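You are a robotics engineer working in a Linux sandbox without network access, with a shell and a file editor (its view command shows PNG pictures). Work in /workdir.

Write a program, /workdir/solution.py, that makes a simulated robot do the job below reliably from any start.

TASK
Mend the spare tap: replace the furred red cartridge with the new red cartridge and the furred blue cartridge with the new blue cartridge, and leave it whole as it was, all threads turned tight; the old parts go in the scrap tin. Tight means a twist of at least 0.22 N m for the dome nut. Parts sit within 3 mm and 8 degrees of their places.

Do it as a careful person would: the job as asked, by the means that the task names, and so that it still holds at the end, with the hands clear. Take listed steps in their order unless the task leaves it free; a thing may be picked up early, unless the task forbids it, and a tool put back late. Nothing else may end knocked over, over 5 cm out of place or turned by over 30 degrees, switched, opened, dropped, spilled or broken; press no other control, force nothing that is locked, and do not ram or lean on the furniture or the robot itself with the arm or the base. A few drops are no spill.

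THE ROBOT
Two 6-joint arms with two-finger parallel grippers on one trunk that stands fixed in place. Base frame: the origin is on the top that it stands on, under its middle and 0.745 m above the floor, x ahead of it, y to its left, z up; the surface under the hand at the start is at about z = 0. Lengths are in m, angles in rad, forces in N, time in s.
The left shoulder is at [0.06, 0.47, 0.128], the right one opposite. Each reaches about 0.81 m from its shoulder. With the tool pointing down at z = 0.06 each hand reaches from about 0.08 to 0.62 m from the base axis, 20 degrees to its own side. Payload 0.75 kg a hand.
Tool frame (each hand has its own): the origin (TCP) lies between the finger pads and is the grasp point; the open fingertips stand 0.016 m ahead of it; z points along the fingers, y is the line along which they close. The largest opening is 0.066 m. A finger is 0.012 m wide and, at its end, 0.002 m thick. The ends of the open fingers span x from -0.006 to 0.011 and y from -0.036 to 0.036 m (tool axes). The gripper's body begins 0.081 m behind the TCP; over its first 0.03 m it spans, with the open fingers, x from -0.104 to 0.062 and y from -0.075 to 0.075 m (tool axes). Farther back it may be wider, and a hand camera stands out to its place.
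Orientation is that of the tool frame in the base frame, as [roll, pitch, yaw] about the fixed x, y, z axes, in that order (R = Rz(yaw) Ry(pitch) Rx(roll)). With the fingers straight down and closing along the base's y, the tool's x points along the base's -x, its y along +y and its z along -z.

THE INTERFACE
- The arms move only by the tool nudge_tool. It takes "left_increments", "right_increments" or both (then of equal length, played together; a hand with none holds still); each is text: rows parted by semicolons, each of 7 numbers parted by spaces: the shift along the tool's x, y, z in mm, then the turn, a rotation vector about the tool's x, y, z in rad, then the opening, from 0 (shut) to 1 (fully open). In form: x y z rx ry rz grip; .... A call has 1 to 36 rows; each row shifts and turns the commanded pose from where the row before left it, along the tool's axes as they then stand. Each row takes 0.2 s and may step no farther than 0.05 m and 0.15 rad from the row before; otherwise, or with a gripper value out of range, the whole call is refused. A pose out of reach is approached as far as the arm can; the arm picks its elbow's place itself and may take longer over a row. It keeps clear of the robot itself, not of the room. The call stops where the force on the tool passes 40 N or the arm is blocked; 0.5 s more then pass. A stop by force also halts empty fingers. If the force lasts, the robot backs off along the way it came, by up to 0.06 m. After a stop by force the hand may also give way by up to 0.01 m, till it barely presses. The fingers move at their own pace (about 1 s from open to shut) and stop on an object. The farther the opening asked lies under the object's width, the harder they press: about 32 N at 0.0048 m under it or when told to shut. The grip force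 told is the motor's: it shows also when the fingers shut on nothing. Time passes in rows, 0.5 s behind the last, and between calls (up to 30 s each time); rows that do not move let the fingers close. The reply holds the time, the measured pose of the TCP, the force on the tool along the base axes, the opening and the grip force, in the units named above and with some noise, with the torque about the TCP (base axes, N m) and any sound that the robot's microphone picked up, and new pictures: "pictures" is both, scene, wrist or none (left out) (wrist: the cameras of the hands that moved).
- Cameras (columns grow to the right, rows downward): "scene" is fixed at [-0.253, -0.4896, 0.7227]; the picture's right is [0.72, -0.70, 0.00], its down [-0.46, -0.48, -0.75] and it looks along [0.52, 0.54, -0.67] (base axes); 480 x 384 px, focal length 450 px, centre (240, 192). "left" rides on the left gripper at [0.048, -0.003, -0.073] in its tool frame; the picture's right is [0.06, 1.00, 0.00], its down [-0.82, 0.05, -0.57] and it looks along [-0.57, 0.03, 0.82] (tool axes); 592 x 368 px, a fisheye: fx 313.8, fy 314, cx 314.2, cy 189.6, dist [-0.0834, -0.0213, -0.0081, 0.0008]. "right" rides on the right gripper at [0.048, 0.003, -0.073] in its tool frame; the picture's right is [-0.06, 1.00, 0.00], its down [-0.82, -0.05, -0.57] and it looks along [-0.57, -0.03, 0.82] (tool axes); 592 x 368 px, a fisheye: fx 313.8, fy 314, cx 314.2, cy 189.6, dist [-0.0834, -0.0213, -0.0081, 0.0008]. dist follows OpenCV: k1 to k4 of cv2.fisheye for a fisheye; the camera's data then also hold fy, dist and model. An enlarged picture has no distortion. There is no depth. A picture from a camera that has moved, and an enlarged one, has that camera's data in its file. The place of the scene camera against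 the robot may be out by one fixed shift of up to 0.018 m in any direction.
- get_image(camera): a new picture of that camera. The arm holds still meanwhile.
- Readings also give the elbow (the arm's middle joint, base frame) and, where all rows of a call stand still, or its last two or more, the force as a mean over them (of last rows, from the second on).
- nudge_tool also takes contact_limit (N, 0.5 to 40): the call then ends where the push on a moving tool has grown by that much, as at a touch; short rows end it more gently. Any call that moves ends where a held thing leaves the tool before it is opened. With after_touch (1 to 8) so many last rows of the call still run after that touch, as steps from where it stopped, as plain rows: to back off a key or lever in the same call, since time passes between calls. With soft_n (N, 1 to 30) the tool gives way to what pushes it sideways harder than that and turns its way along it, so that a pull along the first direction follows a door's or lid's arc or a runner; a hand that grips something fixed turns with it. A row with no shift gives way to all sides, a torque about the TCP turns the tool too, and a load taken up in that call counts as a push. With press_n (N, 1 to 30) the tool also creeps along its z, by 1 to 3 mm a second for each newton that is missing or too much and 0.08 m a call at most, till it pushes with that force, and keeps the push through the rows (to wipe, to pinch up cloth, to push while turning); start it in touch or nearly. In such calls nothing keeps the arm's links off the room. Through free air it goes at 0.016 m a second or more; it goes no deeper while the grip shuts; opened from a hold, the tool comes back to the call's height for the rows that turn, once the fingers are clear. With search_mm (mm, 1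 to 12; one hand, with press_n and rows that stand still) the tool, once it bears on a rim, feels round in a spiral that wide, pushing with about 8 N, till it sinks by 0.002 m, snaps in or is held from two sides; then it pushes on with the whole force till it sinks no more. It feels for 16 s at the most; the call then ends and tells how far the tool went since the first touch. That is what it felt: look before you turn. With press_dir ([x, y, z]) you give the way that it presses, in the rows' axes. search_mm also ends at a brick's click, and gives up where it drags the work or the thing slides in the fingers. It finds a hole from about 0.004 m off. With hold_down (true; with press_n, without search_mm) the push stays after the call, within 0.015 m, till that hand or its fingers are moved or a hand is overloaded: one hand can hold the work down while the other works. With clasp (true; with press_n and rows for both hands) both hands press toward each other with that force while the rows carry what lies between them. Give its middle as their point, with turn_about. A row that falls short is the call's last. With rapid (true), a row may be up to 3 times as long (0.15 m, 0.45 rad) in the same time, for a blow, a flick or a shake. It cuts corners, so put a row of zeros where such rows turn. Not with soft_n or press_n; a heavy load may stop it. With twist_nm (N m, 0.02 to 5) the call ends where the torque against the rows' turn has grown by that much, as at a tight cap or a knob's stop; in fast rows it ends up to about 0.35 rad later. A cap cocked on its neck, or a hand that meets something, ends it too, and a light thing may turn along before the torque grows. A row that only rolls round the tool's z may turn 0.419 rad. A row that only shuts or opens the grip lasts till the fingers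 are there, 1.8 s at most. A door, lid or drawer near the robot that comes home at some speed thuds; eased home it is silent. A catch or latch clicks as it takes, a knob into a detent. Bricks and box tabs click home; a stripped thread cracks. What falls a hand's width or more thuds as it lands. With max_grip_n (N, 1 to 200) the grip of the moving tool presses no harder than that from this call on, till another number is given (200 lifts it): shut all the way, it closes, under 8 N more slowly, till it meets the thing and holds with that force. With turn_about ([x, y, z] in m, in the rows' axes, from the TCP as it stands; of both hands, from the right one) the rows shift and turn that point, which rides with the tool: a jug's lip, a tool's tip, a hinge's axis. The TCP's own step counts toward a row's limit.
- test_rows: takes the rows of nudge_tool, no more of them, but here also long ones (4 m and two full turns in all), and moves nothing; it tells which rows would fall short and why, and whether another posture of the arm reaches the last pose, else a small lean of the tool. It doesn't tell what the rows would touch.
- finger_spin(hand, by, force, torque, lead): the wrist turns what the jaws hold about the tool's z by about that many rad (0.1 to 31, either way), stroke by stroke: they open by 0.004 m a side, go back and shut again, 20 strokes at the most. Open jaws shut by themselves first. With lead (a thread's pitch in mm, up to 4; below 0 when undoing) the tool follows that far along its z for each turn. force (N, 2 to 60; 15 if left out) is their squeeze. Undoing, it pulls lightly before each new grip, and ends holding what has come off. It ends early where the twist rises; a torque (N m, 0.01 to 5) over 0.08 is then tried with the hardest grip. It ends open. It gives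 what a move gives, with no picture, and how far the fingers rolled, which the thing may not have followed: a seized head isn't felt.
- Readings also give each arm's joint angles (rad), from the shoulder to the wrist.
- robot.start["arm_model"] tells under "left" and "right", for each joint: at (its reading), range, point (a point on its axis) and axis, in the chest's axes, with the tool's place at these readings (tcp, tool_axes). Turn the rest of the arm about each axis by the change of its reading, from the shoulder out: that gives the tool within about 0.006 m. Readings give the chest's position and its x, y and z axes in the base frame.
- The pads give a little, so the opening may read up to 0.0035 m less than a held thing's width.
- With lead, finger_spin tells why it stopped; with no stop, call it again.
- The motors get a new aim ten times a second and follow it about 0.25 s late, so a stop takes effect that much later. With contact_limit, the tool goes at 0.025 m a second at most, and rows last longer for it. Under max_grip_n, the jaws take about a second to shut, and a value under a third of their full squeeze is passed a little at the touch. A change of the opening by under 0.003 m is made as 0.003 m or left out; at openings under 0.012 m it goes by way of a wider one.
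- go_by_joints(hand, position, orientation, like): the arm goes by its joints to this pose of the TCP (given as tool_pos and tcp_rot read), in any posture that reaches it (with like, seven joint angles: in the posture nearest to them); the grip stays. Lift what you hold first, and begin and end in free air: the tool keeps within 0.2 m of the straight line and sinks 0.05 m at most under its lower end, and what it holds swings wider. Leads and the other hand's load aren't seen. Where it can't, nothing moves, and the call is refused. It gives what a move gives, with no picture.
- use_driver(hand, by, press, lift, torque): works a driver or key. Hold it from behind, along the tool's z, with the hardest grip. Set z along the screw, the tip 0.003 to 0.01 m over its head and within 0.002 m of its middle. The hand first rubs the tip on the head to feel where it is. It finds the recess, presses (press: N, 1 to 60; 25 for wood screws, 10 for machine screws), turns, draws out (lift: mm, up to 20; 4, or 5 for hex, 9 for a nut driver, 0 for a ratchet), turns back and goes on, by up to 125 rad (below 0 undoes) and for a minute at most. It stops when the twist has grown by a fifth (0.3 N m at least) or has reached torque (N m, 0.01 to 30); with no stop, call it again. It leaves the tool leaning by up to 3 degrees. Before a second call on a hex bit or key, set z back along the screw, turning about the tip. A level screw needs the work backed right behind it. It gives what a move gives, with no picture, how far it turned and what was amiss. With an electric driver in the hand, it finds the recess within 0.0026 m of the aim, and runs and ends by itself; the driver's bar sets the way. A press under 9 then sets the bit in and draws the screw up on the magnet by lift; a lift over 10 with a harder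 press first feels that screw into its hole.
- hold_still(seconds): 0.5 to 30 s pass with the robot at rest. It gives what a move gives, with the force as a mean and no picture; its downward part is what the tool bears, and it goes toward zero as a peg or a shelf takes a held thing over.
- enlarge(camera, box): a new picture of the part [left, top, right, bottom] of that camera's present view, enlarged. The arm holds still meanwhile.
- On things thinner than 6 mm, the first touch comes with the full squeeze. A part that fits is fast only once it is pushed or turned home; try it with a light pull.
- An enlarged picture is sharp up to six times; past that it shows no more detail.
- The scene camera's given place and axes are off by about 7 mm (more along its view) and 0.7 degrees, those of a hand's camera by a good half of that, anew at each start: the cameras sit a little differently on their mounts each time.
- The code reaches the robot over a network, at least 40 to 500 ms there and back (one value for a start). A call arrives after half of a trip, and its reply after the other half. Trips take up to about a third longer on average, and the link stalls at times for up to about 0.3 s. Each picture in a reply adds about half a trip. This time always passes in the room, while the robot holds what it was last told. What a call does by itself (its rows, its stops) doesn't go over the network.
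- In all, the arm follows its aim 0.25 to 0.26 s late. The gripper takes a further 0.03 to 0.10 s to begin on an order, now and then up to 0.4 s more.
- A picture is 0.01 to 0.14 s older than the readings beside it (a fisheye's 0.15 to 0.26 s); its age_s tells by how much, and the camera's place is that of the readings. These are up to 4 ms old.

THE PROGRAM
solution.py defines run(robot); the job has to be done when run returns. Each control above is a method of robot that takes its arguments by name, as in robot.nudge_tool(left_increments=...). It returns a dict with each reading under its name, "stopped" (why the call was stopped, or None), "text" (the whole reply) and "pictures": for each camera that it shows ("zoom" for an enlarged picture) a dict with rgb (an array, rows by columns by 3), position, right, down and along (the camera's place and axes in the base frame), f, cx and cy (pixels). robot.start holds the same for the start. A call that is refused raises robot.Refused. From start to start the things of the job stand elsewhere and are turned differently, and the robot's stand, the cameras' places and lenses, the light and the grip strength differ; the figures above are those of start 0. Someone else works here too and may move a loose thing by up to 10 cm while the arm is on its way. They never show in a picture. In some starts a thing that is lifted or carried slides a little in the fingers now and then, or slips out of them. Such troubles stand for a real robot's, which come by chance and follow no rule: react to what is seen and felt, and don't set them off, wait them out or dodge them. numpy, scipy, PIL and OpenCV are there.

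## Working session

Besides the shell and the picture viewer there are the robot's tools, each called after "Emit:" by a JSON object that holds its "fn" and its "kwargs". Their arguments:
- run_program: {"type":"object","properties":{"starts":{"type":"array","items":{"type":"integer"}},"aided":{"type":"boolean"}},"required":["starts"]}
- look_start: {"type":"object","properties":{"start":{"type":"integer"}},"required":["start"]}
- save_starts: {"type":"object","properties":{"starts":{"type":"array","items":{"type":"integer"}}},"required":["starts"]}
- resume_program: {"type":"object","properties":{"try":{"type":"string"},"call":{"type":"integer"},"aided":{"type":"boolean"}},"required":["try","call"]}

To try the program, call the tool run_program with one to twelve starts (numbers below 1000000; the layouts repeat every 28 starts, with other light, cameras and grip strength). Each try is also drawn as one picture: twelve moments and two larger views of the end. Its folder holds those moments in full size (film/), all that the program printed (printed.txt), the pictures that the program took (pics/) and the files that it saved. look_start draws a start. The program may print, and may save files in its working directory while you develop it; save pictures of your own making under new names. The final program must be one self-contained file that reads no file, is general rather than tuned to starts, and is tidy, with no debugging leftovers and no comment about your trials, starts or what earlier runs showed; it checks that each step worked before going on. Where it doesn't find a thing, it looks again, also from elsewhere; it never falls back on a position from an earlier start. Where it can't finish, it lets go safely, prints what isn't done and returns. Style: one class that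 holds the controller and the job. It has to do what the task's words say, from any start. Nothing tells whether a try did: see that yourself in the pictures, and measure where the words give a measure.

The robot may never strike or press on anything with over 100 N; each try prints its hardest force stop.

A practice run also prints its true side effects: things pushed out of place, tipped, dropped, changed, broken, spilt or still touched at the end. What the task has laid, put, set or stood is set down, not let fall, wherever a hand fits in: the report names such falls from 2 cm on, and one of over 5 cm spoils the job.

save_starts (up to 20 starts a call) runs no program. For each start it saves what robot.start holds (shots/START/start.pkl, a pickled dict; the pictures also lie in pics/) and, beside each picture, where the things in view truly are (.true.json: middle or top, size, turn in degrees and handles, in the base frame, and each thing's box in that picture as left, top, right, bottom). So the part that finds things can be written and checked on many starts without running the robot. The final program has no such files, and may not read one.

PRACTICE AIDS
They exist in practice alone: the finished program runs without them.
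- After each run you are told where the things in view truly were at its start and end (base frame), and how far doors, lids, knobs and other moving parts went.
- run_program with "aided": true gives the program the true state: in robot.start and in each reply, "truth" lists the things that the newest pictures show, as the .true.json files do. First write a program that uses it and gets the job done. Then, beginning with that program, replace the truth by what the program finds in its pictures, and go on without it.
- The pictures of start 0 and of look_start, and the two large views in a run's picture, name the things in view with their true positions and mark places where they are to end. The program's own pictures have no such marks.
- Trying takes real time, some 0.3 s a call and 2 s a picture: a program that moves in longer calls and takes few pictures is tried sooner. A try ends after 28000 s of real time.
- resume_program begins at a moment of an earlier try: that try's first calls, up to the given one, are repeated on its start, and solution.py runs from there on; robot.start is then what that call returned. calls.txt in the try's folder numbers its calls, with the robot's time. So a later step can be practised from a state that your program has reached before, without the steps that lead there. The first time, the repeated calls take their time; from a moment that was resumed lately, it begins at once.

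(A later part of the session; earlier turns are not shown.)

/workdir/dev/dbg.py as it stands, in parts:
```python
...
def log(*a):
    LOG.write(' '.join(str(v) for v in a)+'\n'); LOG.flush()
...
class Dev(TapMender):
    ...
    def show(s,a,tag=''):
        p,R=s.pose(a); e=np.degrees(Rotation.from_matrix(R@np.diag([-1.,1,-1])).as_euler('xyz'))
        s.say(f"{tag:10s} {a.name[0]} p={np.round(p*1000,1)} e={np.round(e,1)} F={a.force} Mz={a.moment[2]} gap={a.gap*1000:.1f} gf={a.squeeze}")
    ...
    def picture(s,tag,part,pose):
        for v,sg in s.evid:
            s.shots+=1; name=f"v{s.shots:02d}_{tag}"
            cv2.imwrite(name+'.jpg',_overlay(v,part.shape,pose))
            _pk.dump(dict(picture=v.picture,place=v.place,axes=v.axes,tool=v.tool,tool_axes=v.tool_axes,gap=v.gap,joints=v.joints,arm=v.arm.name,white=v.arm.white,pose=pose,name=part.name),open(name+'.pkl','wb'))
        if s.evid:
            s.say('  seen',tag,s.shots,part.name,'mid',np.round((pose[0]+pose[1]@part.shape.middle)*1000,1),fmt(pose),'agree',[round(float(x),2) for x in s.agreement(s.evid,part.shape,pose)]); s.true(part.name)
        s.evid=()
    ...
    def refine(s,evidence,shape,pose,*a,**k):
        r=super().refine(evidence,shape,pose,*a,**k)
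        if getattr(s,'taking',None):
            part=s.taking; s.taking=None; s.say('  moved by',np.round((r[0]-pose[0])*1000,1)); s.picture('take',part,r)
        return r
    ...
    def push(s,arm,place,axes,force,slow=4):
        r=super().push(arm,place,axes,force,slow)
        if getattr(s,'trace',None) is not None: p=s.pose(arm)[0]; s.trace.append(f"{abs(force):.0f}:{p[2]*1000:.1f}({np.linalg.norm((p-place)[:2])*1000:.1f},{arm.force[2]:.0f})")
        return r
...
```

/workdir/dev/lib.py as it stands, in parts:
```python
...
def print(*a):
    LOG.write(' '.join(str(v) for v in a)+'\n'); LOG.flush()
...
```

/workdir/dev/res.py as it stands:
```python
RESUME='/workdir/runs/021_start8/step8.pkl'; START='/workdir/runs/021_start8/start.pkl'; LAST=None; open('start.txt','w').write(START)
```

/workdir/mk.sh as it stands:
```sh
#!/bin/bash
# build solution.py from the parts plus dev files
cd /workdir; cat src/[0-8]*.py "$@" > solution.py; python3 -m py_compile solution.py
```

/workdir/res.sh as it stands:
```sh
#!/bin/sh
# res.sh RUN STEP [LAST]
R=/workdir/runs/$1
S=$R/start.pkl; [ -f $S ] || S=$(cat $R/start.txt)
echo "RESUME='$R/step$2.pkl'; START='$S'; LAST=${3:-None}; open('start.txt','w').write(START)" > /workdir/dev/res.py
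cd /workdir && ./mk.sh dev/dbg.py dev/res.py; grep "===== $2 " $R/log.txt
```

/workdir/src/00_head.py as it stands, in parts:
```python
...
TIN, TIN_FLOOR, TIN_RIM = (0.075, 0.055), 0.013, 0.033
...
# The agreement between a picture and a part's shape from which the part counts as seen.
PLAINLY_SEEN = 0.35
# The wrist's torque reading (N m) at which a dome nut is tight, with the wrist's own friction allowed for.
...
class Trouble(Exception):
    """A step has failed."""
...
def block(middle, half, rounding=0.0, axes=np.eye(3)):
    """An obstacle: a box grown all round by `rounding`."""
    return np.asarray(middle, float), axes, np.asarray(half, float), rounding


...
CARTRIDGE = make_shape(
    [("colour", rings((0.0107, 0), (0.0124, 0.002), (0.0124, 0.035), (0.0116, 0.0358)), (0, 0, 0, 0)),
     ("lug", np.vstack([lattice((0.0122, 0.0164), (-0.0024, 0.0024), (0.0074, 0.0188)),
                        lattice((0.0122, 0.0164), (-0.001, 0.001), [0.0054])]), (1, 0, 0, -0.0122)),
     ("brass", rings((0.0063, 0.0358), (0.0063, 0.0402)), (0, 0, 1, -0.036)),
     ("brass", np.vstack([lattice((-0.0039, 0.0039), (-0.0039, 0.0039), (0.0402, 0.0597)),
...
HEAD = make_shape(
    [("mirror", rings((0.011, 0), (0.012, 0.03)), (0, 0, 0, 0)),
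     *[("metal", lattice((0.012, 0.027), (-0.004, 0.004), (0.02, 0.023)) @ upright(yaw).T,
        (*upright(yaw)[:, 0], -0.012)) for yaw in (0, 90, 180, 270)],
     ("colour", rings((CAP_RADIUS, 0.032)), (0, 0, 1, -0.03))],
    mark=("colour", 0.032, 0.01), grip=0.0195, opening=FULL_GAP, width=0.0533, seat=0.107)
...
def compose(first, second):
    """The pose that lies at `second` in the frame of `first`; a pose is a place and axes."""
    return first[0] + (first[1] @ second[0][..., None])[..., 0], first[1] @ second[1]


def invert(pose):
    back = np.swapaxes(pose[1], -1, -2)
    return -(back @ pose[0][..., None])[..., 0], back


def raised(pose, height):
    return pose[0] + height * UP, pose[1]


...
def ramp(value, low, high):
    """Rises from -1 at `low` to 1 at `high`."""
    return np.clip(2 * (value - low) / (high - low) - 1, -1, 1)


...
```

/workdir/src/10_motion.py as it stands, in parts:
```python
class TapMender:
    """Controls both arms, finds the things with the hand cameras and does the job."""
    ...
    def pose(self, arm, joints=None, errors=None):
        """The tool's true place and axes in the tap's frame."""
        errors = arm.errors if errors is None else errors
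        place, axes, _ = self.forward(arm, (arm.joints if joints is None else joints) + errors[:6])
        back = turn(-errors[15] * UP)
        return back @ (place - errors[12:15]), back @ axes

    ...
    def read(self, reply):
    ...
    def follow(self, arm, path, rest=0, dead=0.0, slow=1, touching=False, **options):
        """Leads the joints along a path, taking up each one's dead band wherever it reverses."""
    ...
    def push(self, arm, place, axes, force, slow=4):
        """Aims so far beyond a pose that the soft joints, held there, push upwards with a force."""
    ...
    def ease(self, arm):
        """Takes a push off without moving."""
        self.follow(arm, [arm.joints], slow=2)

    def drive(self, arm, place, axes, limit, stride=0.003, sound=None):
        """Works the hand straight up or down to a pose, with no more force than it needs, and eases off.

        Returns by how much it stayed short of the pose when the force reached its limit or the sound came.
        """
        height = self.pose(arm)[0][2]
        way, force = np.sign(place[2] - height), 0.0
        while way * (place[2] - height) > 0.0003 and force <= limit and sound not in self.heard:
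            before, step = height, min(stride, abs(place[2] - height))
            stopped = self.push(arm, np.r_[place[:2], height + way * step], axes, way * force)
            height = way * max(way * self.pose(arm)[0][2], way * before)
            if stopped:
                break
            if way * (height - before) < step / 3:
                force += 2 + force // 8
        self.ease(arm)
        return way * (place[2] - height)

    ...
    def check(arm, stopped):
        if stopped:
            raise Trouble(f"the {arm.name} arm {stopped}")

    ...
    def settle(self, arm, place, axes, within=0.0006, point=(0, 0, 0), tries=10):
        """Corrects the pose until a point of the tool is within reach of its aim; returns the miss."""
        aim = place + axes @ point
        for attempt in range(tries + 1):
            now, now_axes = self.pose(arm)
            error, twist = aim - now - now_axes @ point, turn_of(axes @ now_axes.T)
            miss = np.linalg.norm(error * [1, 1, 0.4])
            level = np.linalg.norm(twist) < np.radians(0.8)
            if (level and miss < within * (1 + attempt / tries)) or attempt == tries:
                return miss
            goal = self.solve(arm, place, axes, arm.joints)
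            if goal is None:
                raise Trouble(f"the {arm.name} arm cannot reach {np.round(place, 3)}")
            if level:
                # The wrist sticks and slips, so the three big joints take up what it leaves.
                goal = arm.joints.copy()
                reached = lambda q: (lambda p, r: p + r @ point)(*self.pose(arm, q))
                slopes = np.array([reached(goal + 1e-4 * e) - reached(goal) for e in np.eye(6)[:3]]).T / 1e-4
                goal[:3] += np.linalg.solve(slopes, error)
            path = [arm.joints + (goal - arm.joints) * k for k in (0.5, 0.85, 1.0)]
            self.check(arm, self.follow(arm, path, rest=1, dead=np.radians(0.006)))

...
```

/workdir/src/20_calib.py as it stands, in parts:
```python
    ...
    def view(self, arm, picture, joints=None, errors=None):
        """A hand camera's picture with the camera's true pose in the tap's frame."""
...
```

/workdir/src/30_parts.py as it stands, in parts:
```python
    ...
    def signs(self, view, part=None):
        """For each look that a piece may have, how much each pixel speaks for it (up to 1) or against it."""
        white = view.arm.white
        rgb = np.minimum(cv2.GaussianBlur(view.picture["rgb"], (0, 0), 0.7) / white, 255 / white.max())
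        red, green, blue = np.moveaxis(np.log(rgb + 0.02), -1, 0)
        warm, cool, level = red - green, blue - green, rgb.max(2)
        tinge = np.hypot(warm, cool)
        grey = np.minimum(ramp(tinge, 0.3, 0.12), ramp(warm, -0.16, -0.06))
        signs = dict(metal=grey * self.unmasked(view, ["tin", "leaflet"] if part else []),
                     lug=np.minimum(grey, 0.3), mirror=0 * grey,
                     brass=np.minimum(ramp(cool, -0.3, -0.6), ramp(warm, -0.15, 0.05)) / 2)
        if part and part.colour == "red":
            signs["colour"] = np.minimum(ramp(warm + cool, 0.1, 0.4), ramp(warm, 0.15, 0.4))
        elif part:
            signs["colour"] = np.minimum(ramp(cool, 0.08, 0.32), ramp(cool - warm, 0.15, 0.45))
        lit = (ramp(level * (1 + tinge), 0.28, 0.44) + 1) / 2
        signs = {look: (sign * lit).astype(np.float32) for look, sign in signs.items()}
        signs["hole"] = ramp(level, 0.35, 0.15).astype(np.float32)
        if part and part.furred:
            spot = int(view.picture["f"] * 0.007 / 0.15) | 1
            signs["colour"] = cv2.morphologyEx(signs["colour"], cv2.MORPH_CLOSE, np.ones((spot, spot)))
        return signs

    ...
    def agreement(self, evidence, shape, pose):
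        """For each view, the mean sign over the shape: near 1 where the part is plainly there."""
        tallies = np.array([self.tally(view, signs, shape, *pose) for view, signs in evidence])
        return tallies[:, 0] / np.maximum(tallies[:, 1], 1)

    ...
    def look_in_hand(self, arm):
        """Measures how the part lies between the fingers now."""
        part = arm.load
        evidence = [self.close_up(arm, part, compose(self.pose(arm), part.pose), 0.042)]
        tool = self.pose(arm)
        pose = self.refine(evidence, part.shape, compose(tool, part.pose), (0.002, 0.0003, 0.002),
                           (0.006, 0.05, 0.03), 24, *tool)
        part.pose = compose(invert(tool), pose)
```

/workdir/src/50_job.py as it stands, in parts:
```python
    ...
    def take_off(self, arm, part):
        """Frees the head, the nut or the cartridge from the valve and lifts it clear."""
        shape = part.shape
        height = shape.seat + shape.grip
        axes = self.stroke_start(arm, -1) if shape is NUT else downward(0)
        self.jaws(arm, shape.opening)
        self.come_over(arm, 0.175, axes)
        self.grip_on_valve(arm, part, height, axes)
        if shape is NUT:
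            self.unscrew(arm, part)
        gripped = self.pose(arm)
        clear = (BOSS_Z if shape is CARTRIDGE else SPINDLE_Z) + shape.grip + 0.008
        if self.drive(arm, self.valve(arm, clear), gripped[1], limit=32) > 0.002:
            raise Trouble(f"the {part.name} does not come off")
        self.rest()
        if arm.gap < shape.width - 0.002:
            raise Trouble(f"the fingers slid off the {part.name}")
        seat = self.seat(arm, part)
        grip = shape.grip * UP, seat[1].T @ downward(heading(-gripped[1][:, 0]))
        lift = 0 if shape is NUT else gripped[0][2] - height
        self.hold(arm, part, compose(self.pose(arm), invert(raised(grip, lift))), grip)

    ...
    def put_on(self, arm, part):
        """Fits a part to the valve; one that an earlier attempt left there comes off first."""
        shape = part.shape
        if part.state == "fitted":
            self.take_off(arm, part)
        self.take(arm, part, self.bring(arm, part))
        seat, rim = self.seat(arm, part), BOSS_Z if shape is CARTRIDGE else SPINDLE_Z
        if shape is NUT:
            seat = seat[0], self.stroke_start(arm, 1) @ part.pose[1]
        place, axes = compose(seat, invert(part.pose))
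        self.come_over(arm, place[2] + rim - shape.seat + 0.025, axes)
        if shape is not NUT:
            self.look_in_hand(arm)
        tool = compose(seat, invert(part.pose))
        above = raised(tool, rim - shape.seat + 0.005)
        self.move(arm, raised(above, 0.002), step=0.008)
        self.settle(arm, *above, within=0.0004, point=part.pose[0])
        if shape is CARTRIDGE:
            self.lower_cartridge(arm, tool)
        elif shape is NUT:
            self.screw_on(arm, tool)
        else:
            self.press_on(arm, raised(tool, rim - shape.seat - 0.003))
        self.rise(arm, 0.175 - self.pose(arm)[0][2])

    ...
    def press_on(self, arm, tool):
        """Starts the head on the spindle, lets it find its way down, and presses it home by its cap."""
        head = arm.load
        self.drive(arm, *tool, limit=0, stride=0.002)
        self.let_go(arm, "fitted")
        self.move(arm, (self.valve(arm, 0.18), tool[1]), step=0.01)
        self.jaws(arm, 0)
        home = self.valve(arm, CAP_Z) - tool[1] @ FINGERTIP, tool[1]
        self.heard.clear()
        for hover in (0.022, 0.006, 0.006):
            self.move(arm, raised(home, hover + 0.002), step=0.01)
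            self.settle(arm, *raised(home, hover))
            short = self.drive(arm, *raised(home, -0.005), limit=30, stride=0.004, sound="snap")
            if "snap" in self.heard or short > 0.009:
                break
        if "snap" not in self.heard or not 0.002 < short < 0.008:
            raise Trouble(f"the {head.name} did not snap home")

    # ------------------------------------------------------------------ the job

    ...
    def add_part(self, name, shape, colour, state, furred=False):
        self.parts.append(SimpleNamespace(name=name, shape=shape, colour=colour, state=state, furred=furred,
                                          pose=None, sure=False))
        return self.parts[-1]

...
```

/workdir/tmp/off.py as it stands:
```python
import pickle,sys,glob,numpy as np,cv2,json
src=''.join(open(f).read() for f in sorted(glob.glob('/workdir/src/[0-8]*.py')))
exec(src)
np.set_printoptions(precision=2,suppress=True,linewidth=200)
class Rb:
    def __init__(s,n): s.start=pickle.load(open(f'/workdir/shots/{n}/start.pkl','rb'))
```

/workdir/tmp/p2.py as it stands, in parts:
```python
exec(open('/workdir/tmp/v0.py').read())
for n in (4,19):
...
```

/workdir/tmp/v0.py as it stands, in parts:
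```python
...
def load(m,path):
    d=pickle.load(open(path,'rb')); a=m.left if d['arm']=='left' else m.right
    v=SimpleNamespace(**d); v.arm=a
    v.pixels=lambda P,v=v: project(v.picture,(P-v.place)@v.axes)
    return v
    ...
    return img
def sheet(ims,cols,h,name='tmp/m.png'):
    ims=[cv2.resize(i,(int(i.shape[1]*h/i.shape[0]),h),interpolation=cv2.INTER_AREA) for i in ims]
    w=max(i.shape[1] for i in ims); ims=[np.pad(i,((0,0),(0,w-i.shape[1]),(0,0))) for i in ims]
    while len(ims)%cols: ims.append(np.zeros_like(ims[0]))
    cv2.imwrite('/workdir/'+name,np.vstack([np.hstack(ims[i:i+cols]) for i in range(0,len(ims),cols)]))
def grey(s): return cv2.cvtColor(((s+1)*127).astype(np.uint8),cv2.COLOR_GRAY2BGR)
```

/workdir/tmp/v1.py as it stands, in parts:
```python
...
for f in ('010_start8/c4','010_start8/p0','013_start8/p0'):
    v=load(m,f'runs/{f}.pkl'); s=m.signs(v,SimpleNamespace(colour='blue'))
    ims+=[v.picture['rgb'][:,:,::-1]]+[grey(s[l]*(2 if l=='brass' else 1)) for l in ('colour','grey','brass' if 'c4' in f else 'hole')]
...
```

```bash
cd /workdir && cat > tmp/f1.py <<'E'
exec(open('/workdir/tmp/v0.py').read())
m=TapMender(Rb(8)); m.furniture={'tin':block((0,.228,0),(*TIN,TIN_RIM)),'leaflet':block((1,0,0),(.1,.1,.1))}
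import matplotlib; matplotlib.use('Agg'); import matplotlib.pyplot as plt
fs=['021_start8/v05_hand','022_start8/v09_hand','022_start8/v10_take','022_start8/v11_insp','021_start8/v06_take','022_start8/v07_insp']
fig,ax=plt.subplots(3,len(fs),figsize=(18,9))
for i,f in enumerate(fs):
    v=load(m,f'runs/{f}.pkl'); v.arm.white=v.white
    part=m.add_part('x',CARTRIDGE,'red' if 'red' in v.name else 'blue','loose','furred' in v.name)
    rgb=cv2.GaussianBlur(v.picture['rgb'],(0,0),.7)/v.white; L=np.log(rgb+.02); warm=L[...,0]-L[...,1]; cool=L[...,2]-L[...,1]
    px=v.pixels(CARTRIDGE.points@v.pose[1].T+v.pose[0]); mask=np.zeros(warm.shape,np.uint8); cv2.fillConvexPoly(mask,cv2.convexHull(px[CARTRIDGE.spans[0]].astype(np.int32)),1)
    lo=px.min(0).astype(int)-20; hi=px.max(0).astype(int)+20; sl=np.s_[lo[1]:hi[1],lo[0]:hi[0]]
    ax[0,i].imshow(np.clip(rgb[sl]*.7,0,1)); ax[1,i].imshow(m.signs(v,part)['colour'][sl],vmin=-1,vmax=1)
    ok=rgb.max(2)>.2
    o=(mask==0)&ok; k=(mask>0)&ok
    ax[2,i].scatter(warm[o][::40],cool[o][::40],c='k',s=1); ax[2,i].scatter(warm[k][::4],cool[k][::4],c=np.clip(rgb[k][::4]*.8,0,1),s=4); ax[2,i].set_xlim(-1,1.4); ax[2,i].set_ylim(-1.2,1); ax[2,i].grid()
plt.tight_layout(); plt.savefig('tmp/m.png',dpi=90)
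E
python3 tmp/f1.py
```

```text
Traceback (most recent call last):
  File "/workdir/tmp/f1.py", line 3, in <module>
    import matplotlib; matplotlib.use('Agg'); import matplotlib.pyplot as plt
    ^^^^^^^^^^^^^^^^^
ModuleNotFoundError: No module named 'matplotlib'
```

View /workdir/tmp/m.png

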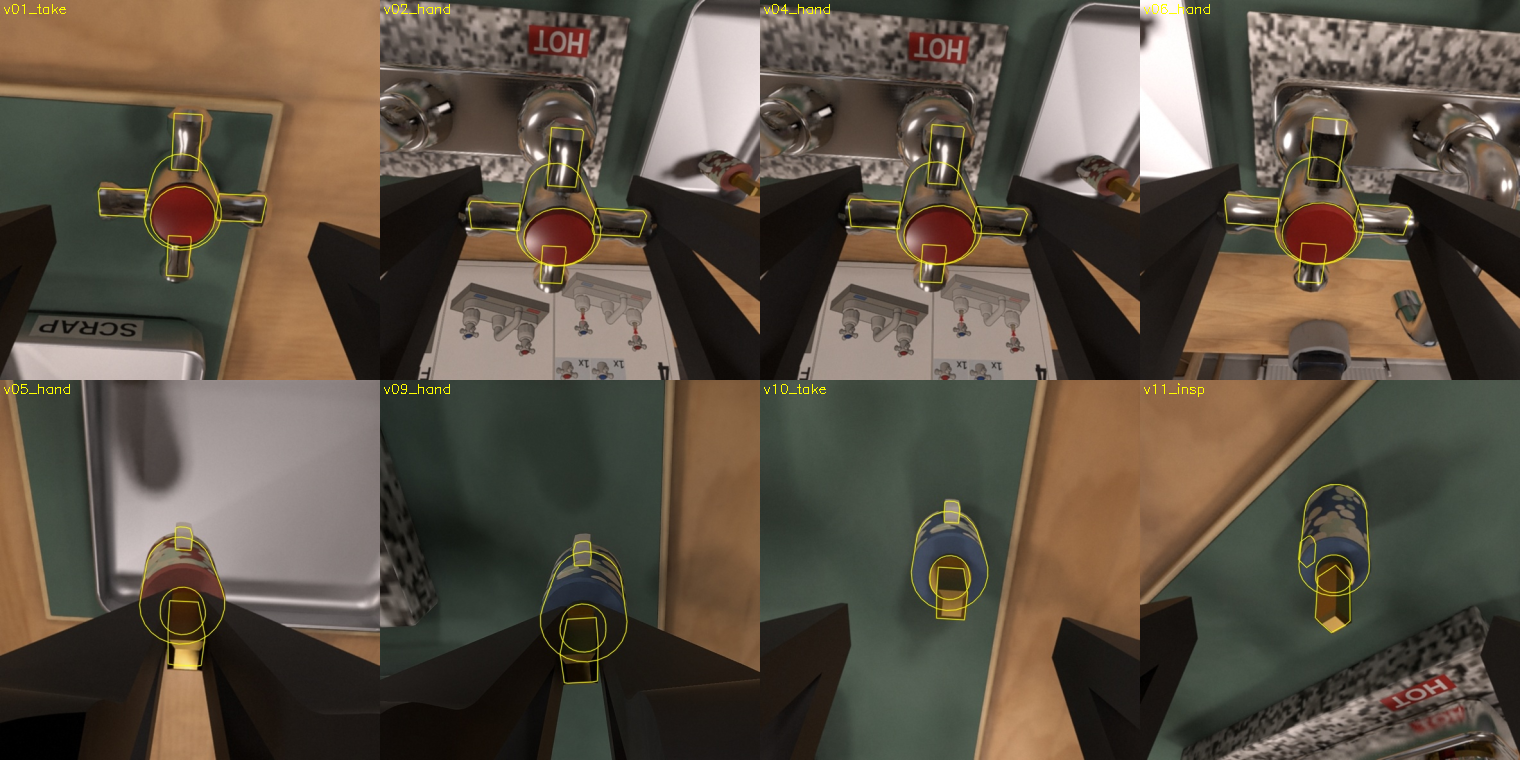

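```bash
cd /workdir && cat > tmp/f1.py <<'E'
exec(open('/workdir/tmp/v0.py').read())
m=TapMender(Rb(8)); m.furniture={'tin':block((0,.228,0),(*TIN,TIN_RIM)),'leaflet':block((1,0,0),(.1,.1,.1))}
fs=sys.argv[1:] or ['021_start8/v05_hand','022_start8/v09_hand','022_start8/v10_take','022_start8/v11_insp','021_start8/v06_take','022_start8/v07_insp']
rows=[[],[],[]]
for i,f in enumerate(fs):
    v=load(m,f'runs/{f}.pkl'); v.arm.white=v.white
    part=m.add_part('x',CARTRIDGE,'red' if 'red' in v.name else 'blue','loose','furred' in v.name)
    rgb=cv2.GaussianBlur(v.picture['rgb'],(0,0),.7)/v.white; L=np.log(rgb+.02); warm=L[...,0]-L[...,1]; cool=L[...,2]-L[...,1]
    px=v.pixels(CARTRIDGE.points@v.pose[1].T+v.pose[0]); mask=np.zeros(warm.shape,np.uint8); cv2.fillConvexPoly(mask,cv2.convexHull(px[CARTRIDGE.spans[0]].astype(np.int32)),1)
    c=(px.min(0)+px.max(0))/2; h=np.ptp(px,axis=0).max()/2+15; lo=np.maximum(c-h,0).astype(int); hi=(c+h).astype(int); sl=np.s_[lo[1]:hi[1],lo[0]:hi[0]]
    sg=m.signs(v,part)
    rows[0].append(cv2.resize((np.clip(rgb[sl]*.7,0,1)*255).astype(np.uint8)[:,:,::-1],(260,260))); rows[1].append(cv2.resize(grey(sg['colour'][sl]),(260,260)))
    ok=rgb.max(2)>.2; im=np.full((260,260,3),255,np.uint8)
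    for g in range(30,260,50): im[g]=200; im[:,g]=200
    im[130]=0; im[:,130]=0
    for sel,col in (((mask==0)&ok,False),((mask>0)&ok,True)):
        x=np.clip(130+100*warm[sel],0,259).astype(int); y=np.clip(130-100*cool[sel],0,259).astype(int)
        im[y,x]=np.clip(rgb[sel][:,::-1]*200,0,255) if col else (255,170,255)
    rows[2].append(im); print(f,v.white,m.agreement([(v,sg)],CARTRIDGE,v.pose))
cv2.imwrite('tmp/m.png',np.vstack([np.hstack(r) for r in rows]))
E
python3 tmp/f1.py
```

```text
021_start8/v05_hand [157. 144. 137.] [0.31]
022_start8/v09_hand [155. 146. 141.] [-0.17]
022_start8/v10_take [157. 144. 137.] [-0.49]
022_start8/v11_insp [157. 144. 137.] [-0.44]
021_start8/v06_take [157. 144. 137.] [0.77]
022_start8/v07_insp [155. 146. 141.] [0.69]
```

View /workdir/tmp/m.png

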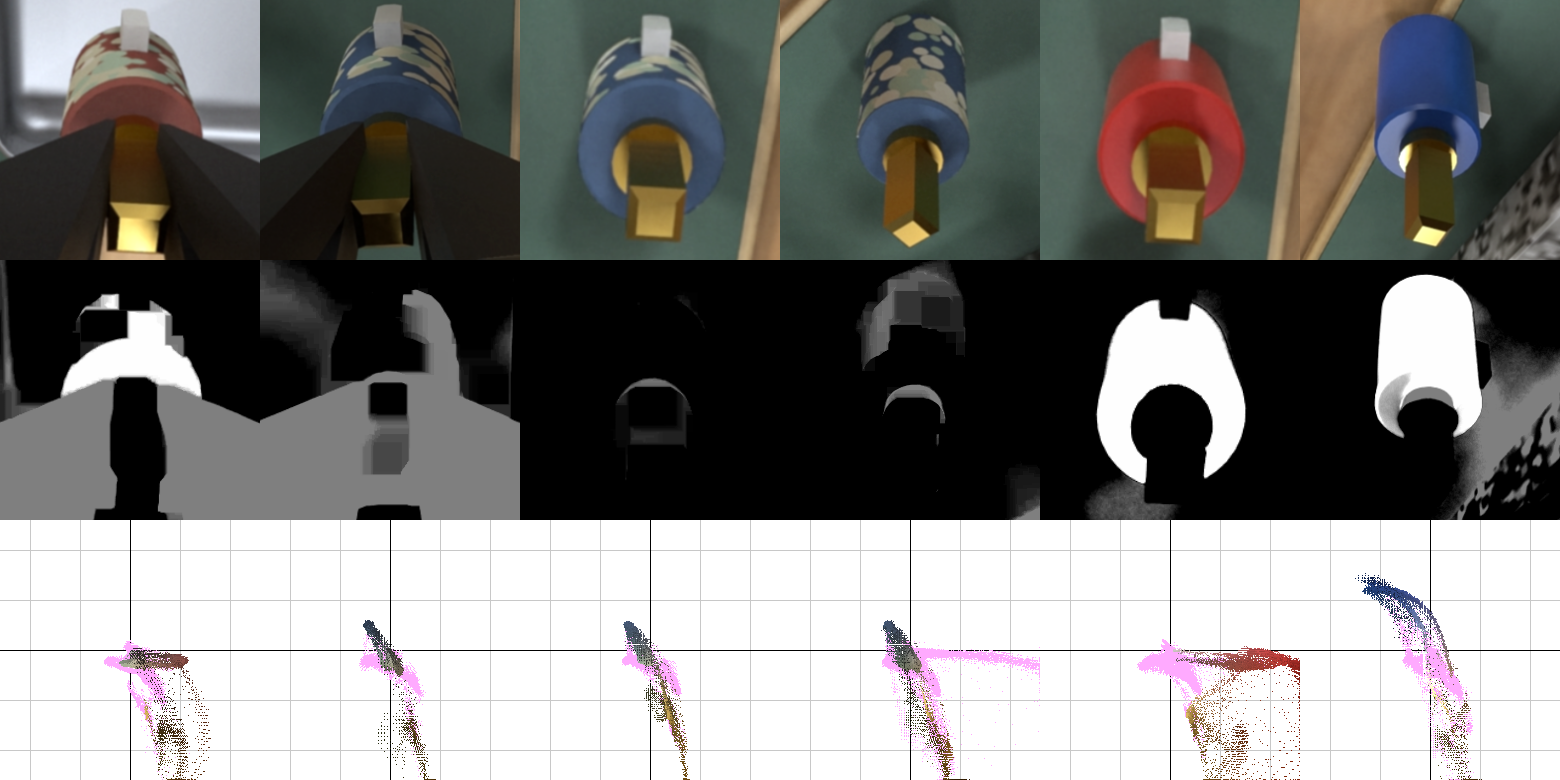

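```bash
cd /workdir && python3 - <<'E'
def sub(p,a,b):
    s=open(p).read(); assert a in s,(p,a); open(p,'w').write(s.replace(a,b))
sub('src/30_parts.py','''            signs["colour"] = np.minimum(ramp(cool, 0.08, 0.32), ramp(cool - warm, 0.15, 0.45))
''','''            signs["colour"] = np.minimum(ramp(cool + 0.07 * part.furred, 0.08, 0.32), ramp(cool - warm, 0.15, 0.45))
        if part and part.furred:
            fur = ramp(np.hypot(warm - 0.03, cool + 0.15), 0.22, 0.1)
            signs["colour"] = np.maximum(signs["colour"], np.minimum(fur, 0.2))
''')
sub('src/30_parts.py','''        if part and part.furred:
            spot = int(view.picture["f"] * 0.007 / 0.15) | 1
            signs["colour"] = cv2.morphologyEx(signs["colour"], cv2.MORPH_CLOSE, np.ones((spot, spot)))
''','')
sub('src/30_parts.py','''        pose = self.refine(evidence, part.shape, compose(tool, part.pose), (0.002, 0.0003, 0.002),
                           (0.006, 0.05, 0.03), 24, *tool)
''','''        turns = (0.006, 0.05, 0.03) if part.shape is CARTRIDGE else 0
        pose = self.refine(evidence, part.shape, compose(tool, part.pose), (0.002, 0.0003, 0.002), turns, 24, *tool)
''')
sub('src/10_motion.py','miss = np.linalg.norm(error * [1, 1, 0.4])','miss = np.linalg.norm(error * [1, 1, 0.3])')
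sub('src/10_motion.py','''            self.check(arm, self.follow(arm, path, rest=1, dead=np.radians(0.006)))''','''            self.follow(arm, path, rest=1, dead=np.radians(0.006))''')
s=open('src/10_motion.py').read()
s=s.replace("stride=0.003, sound=None):","stride=0.003):").replace(" and sound not in self.heard:",":").replace("reached its limit or the sound came.","reached its limit.")
open('src/10_motion.py','w').write(s)
s=open('src/50_job.py').read()
old=s[s.index("        self.heard.clear()"):s.index("    # ------------------------------------------------------------------ the job")]
s=s.replace(old,'''        self.settle(arm, *raised(home, 0.024))
        self.heard.clear()
        if self.drive(arm, *raised(home, 0.002), limit=22, stride=0.004) > 0.002:
            raise Trouble(f"the {head.name} does not slide down its spindle")
        for _ in range(3):
            for force in range(4, 60, 4):
                if "snap" in self.heard or self.push(arm, *self.pose(arm), -force):
                    break
            self.ease(arm)
        if "snap" not in self.heard:
            raise Trouble(f"the {head.name} did not snap home")

''')
s=s.replace("above = raised(tool, rim - shape.seat + 0.005)","above = raised(tool, rim - shape.seat + 0.008)")
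s=s.replace("gripped[1], limit=32)","gripped[1], limit=45)")
open('src/50_job.py','w').write(s)
sub('dev/dbg.py',"""        if getattr(s,'trace',None) is not None: p=""","""        if getattr(s,'trace',None) is None and force<-3.5: s.show(arm,f'  press {force}')
        if getattr(s,'trace',None) is not None: p=""")
sub('tmp/f1.py',"'red' if 'red' in v.name","'red' if ' red' in v.name")
E
cat > tmp/h1.py <<'E'
exec(open('/workdir/tmp/v0.py').read())
m=TapMender(Rb(8)); m.furniture={'tin':block((0,.228,0),(*TIN,TIN_RIM)),'leaflet':block((.38,0,0),(.2,.3,.3))}
for f in ['022_start8/v02_hand','022_start8/v04_hand','022_start8/v06_hand','021_start8/v10_hand','021_start8/v12_hand']:
    v=load(m,f'runs/{f}.pkl'); v.arm.white=v.white; part=m.add_part('x',HEAD,'red','held')
    tool=(v.tool,v.tool_axes); rel=compose(invert(tool),v.pose); rel=(np.array([0,0,.02]),np.round(rel[1]))
    ev=[(v,m.signs(v,part))]
    for k in range(2):
        p=m.refine(ev,HEAD,compose(tool,rel),(.002,.0003,.002),0,24,*tool); print(f,compose(invert(tool),p)[0]*1000,end=' '); ev[0][1]['metal']*=0
    print()
E
python3 tmp/f1.py; python3 tmp/h1.py; ./res.sh 021_start8 8
```

```text
021_start8/v05_hand [157. 144. 137.] [0.37]
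022_start8/v09_hand [155. 146. 141.] [0.31]
022_start8/v10_take [157. 144. 137.] [0.52]
022_start8/v11_insp [157. 144. 137.] [0.39]
021_start8/v06_take [157. 144. 137.] [0.77]
022_start8/v07_insp [155. 146. 141.] [0.69]
022_start8/v02_hand [ 0.29  0.04 19.99] 022_start8/v02_hand [ 0.29  0.04 19.99] 
022_start8/v04_hand [ 0.94  0.01 20.07] 022_start8/v04_hand [ 0.94  0.01 20.07] 
022_start8/v06_hand [ 1.99 -0.18 19.39] 022_start8/v06_hand [ 1.66 -0.22 19.97] 
021_start8/v10_hand [-0.01  0.02 20.55] 021_start8/v10_hand [-0.01  0.02 20.55] 
021_start8/v12_hand [ 2.16 -0.24 18.49] 021_start8/v12_hand [ 1.6  -0.17 19.41] 
[370 t=673] ===== 8 fitting the hot tap head cpu 30
```

View /workdir/tmp/m.png

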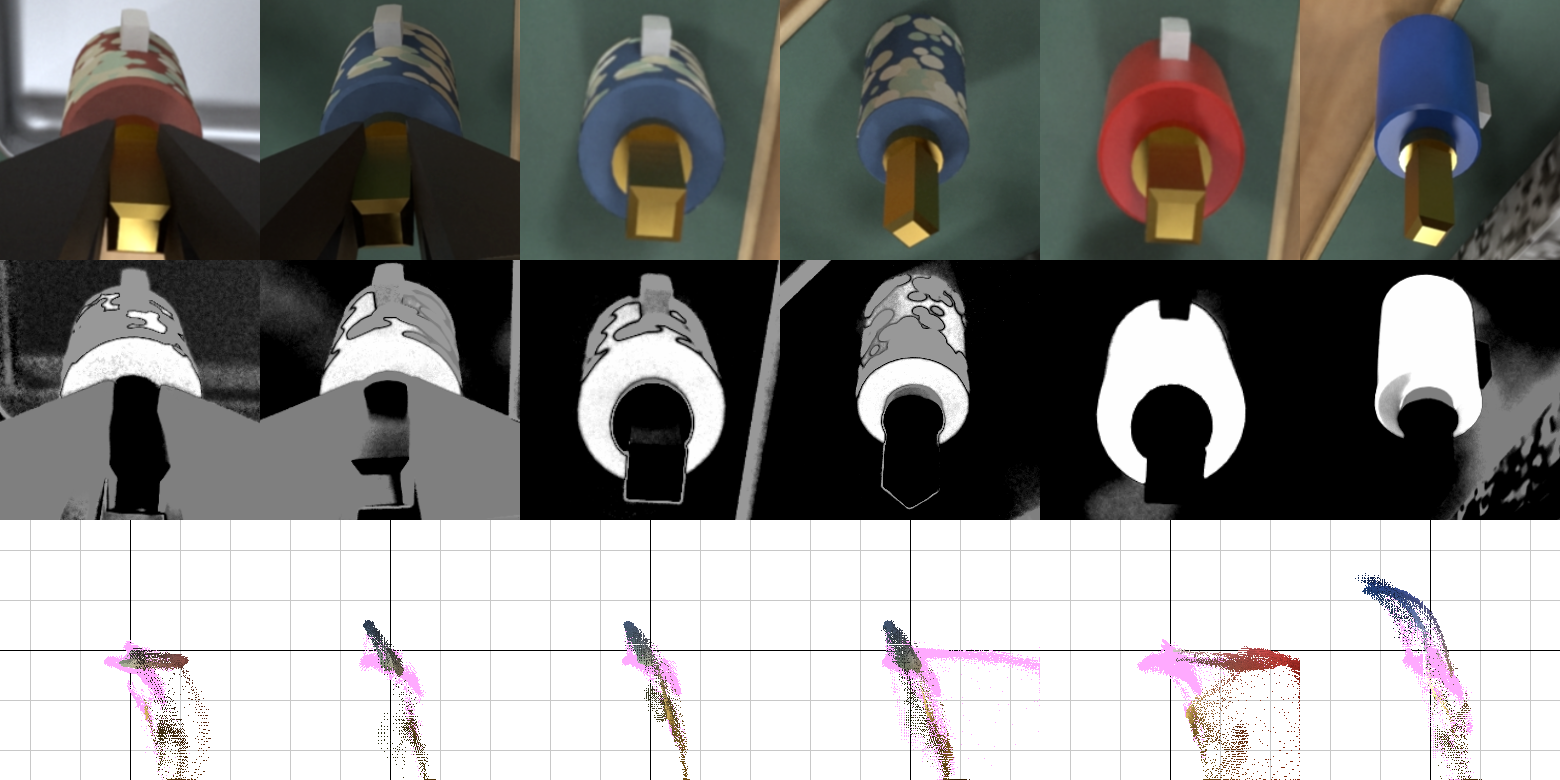

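```bash
cd /workdir && python3 - <<'E'
def sub(p,a,b):
    s=open(p).read(); assert a in s,(p,a); open(p,'w').write(s.replace(a,b))
sub('src/30_parts.py','np.minimum(fur, 0.2)','np.minimum(fur, 0.3)')
sub('src/00_head.py','PLAINLY_SEEN = 0.35','PLAINLY_SEEN = 0.3')
sub('src/30_parts.py','''        tool = self.pose(arm)
        turns =''','''        evidence[0][1]["metal"] *= 0
        tool = self.pose(arm)
        turns =''')
E
./res.sh 021_start8 8
```

```text
[370 t=673] ===== 8 fitting the hot tap head cpu 30
```

Emit:
{"fn": "resume_program", "kwargs": {"try": "021_start8", "call": 370, "aided": true}}

```text
start 8: the program ran to its end; ended at 1439 s after 456 calls; force stops 2, the hardest at 40 N; side effects: none; picture: runs/026_start8/film.png
truly, at the start (base frame, m): new red cartridge middle [0.247, -0.235, 0.04], turned 122.0 degrees; new blue cartridge middle [0.466, -0.092, 0.04], turned -88.0 degrees; dome nut middle [0.36, 0.04, 0.086], turned -90.0 degrees; hot tap head middle [0.36, 0.04, 0.123], turned -90.0 degrees; dome nut middle [0.36, -0.14, 0.086], turned -90.0 degrees; cold tap head middle [0.36, -0.14, 0.123], turned -90.0 degrees; scrap top [0.36, 0.178, 0.013], turned -90.0 degrees; spare tap middle [0.319, -0.05, 0.079], turned -90.0 degrees; green work board middle [0.33, -0.05, 0.005], turned -90.0 degrees; scrap tin middle [0.36, 0.178, 0.021], turned -90.0 degrees; spare tap leaflet middle [0.649, -0.01, 0.133], turned -89.0 degrees
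truly, at the end (base frame, m): new blue cartridge middle [0.358, -0.141, 0.094], turned -90.0 degrees; dome nut middle [0.361, 0.039, 0.086], turned 59.0 degrees; hot tap head middle [0.361, 0.039, 0.123], turned -90.0 degrees; dome nut middle [0.361, -0.141, 0.086], turned -149.0 degrees; cold tap head middle [0.361, -0.141, 0.123], turned -89.0 degrees; furred red cartridge middle [0.399, 0.195, 0.044], turned 0.0 degrees; furred blue cartridge middle [0.328, 0.194, 0.044], turned -91.0 degrees; scrap tin middle [0.361, 0.177, 0.021], turned -90.0 degrees; spare tap middle [0.319, -0.051, 0.079], turned -90.0 degrees; green work board middle [0.33, -0.05, 0.005], turned -90.0 degrees
```

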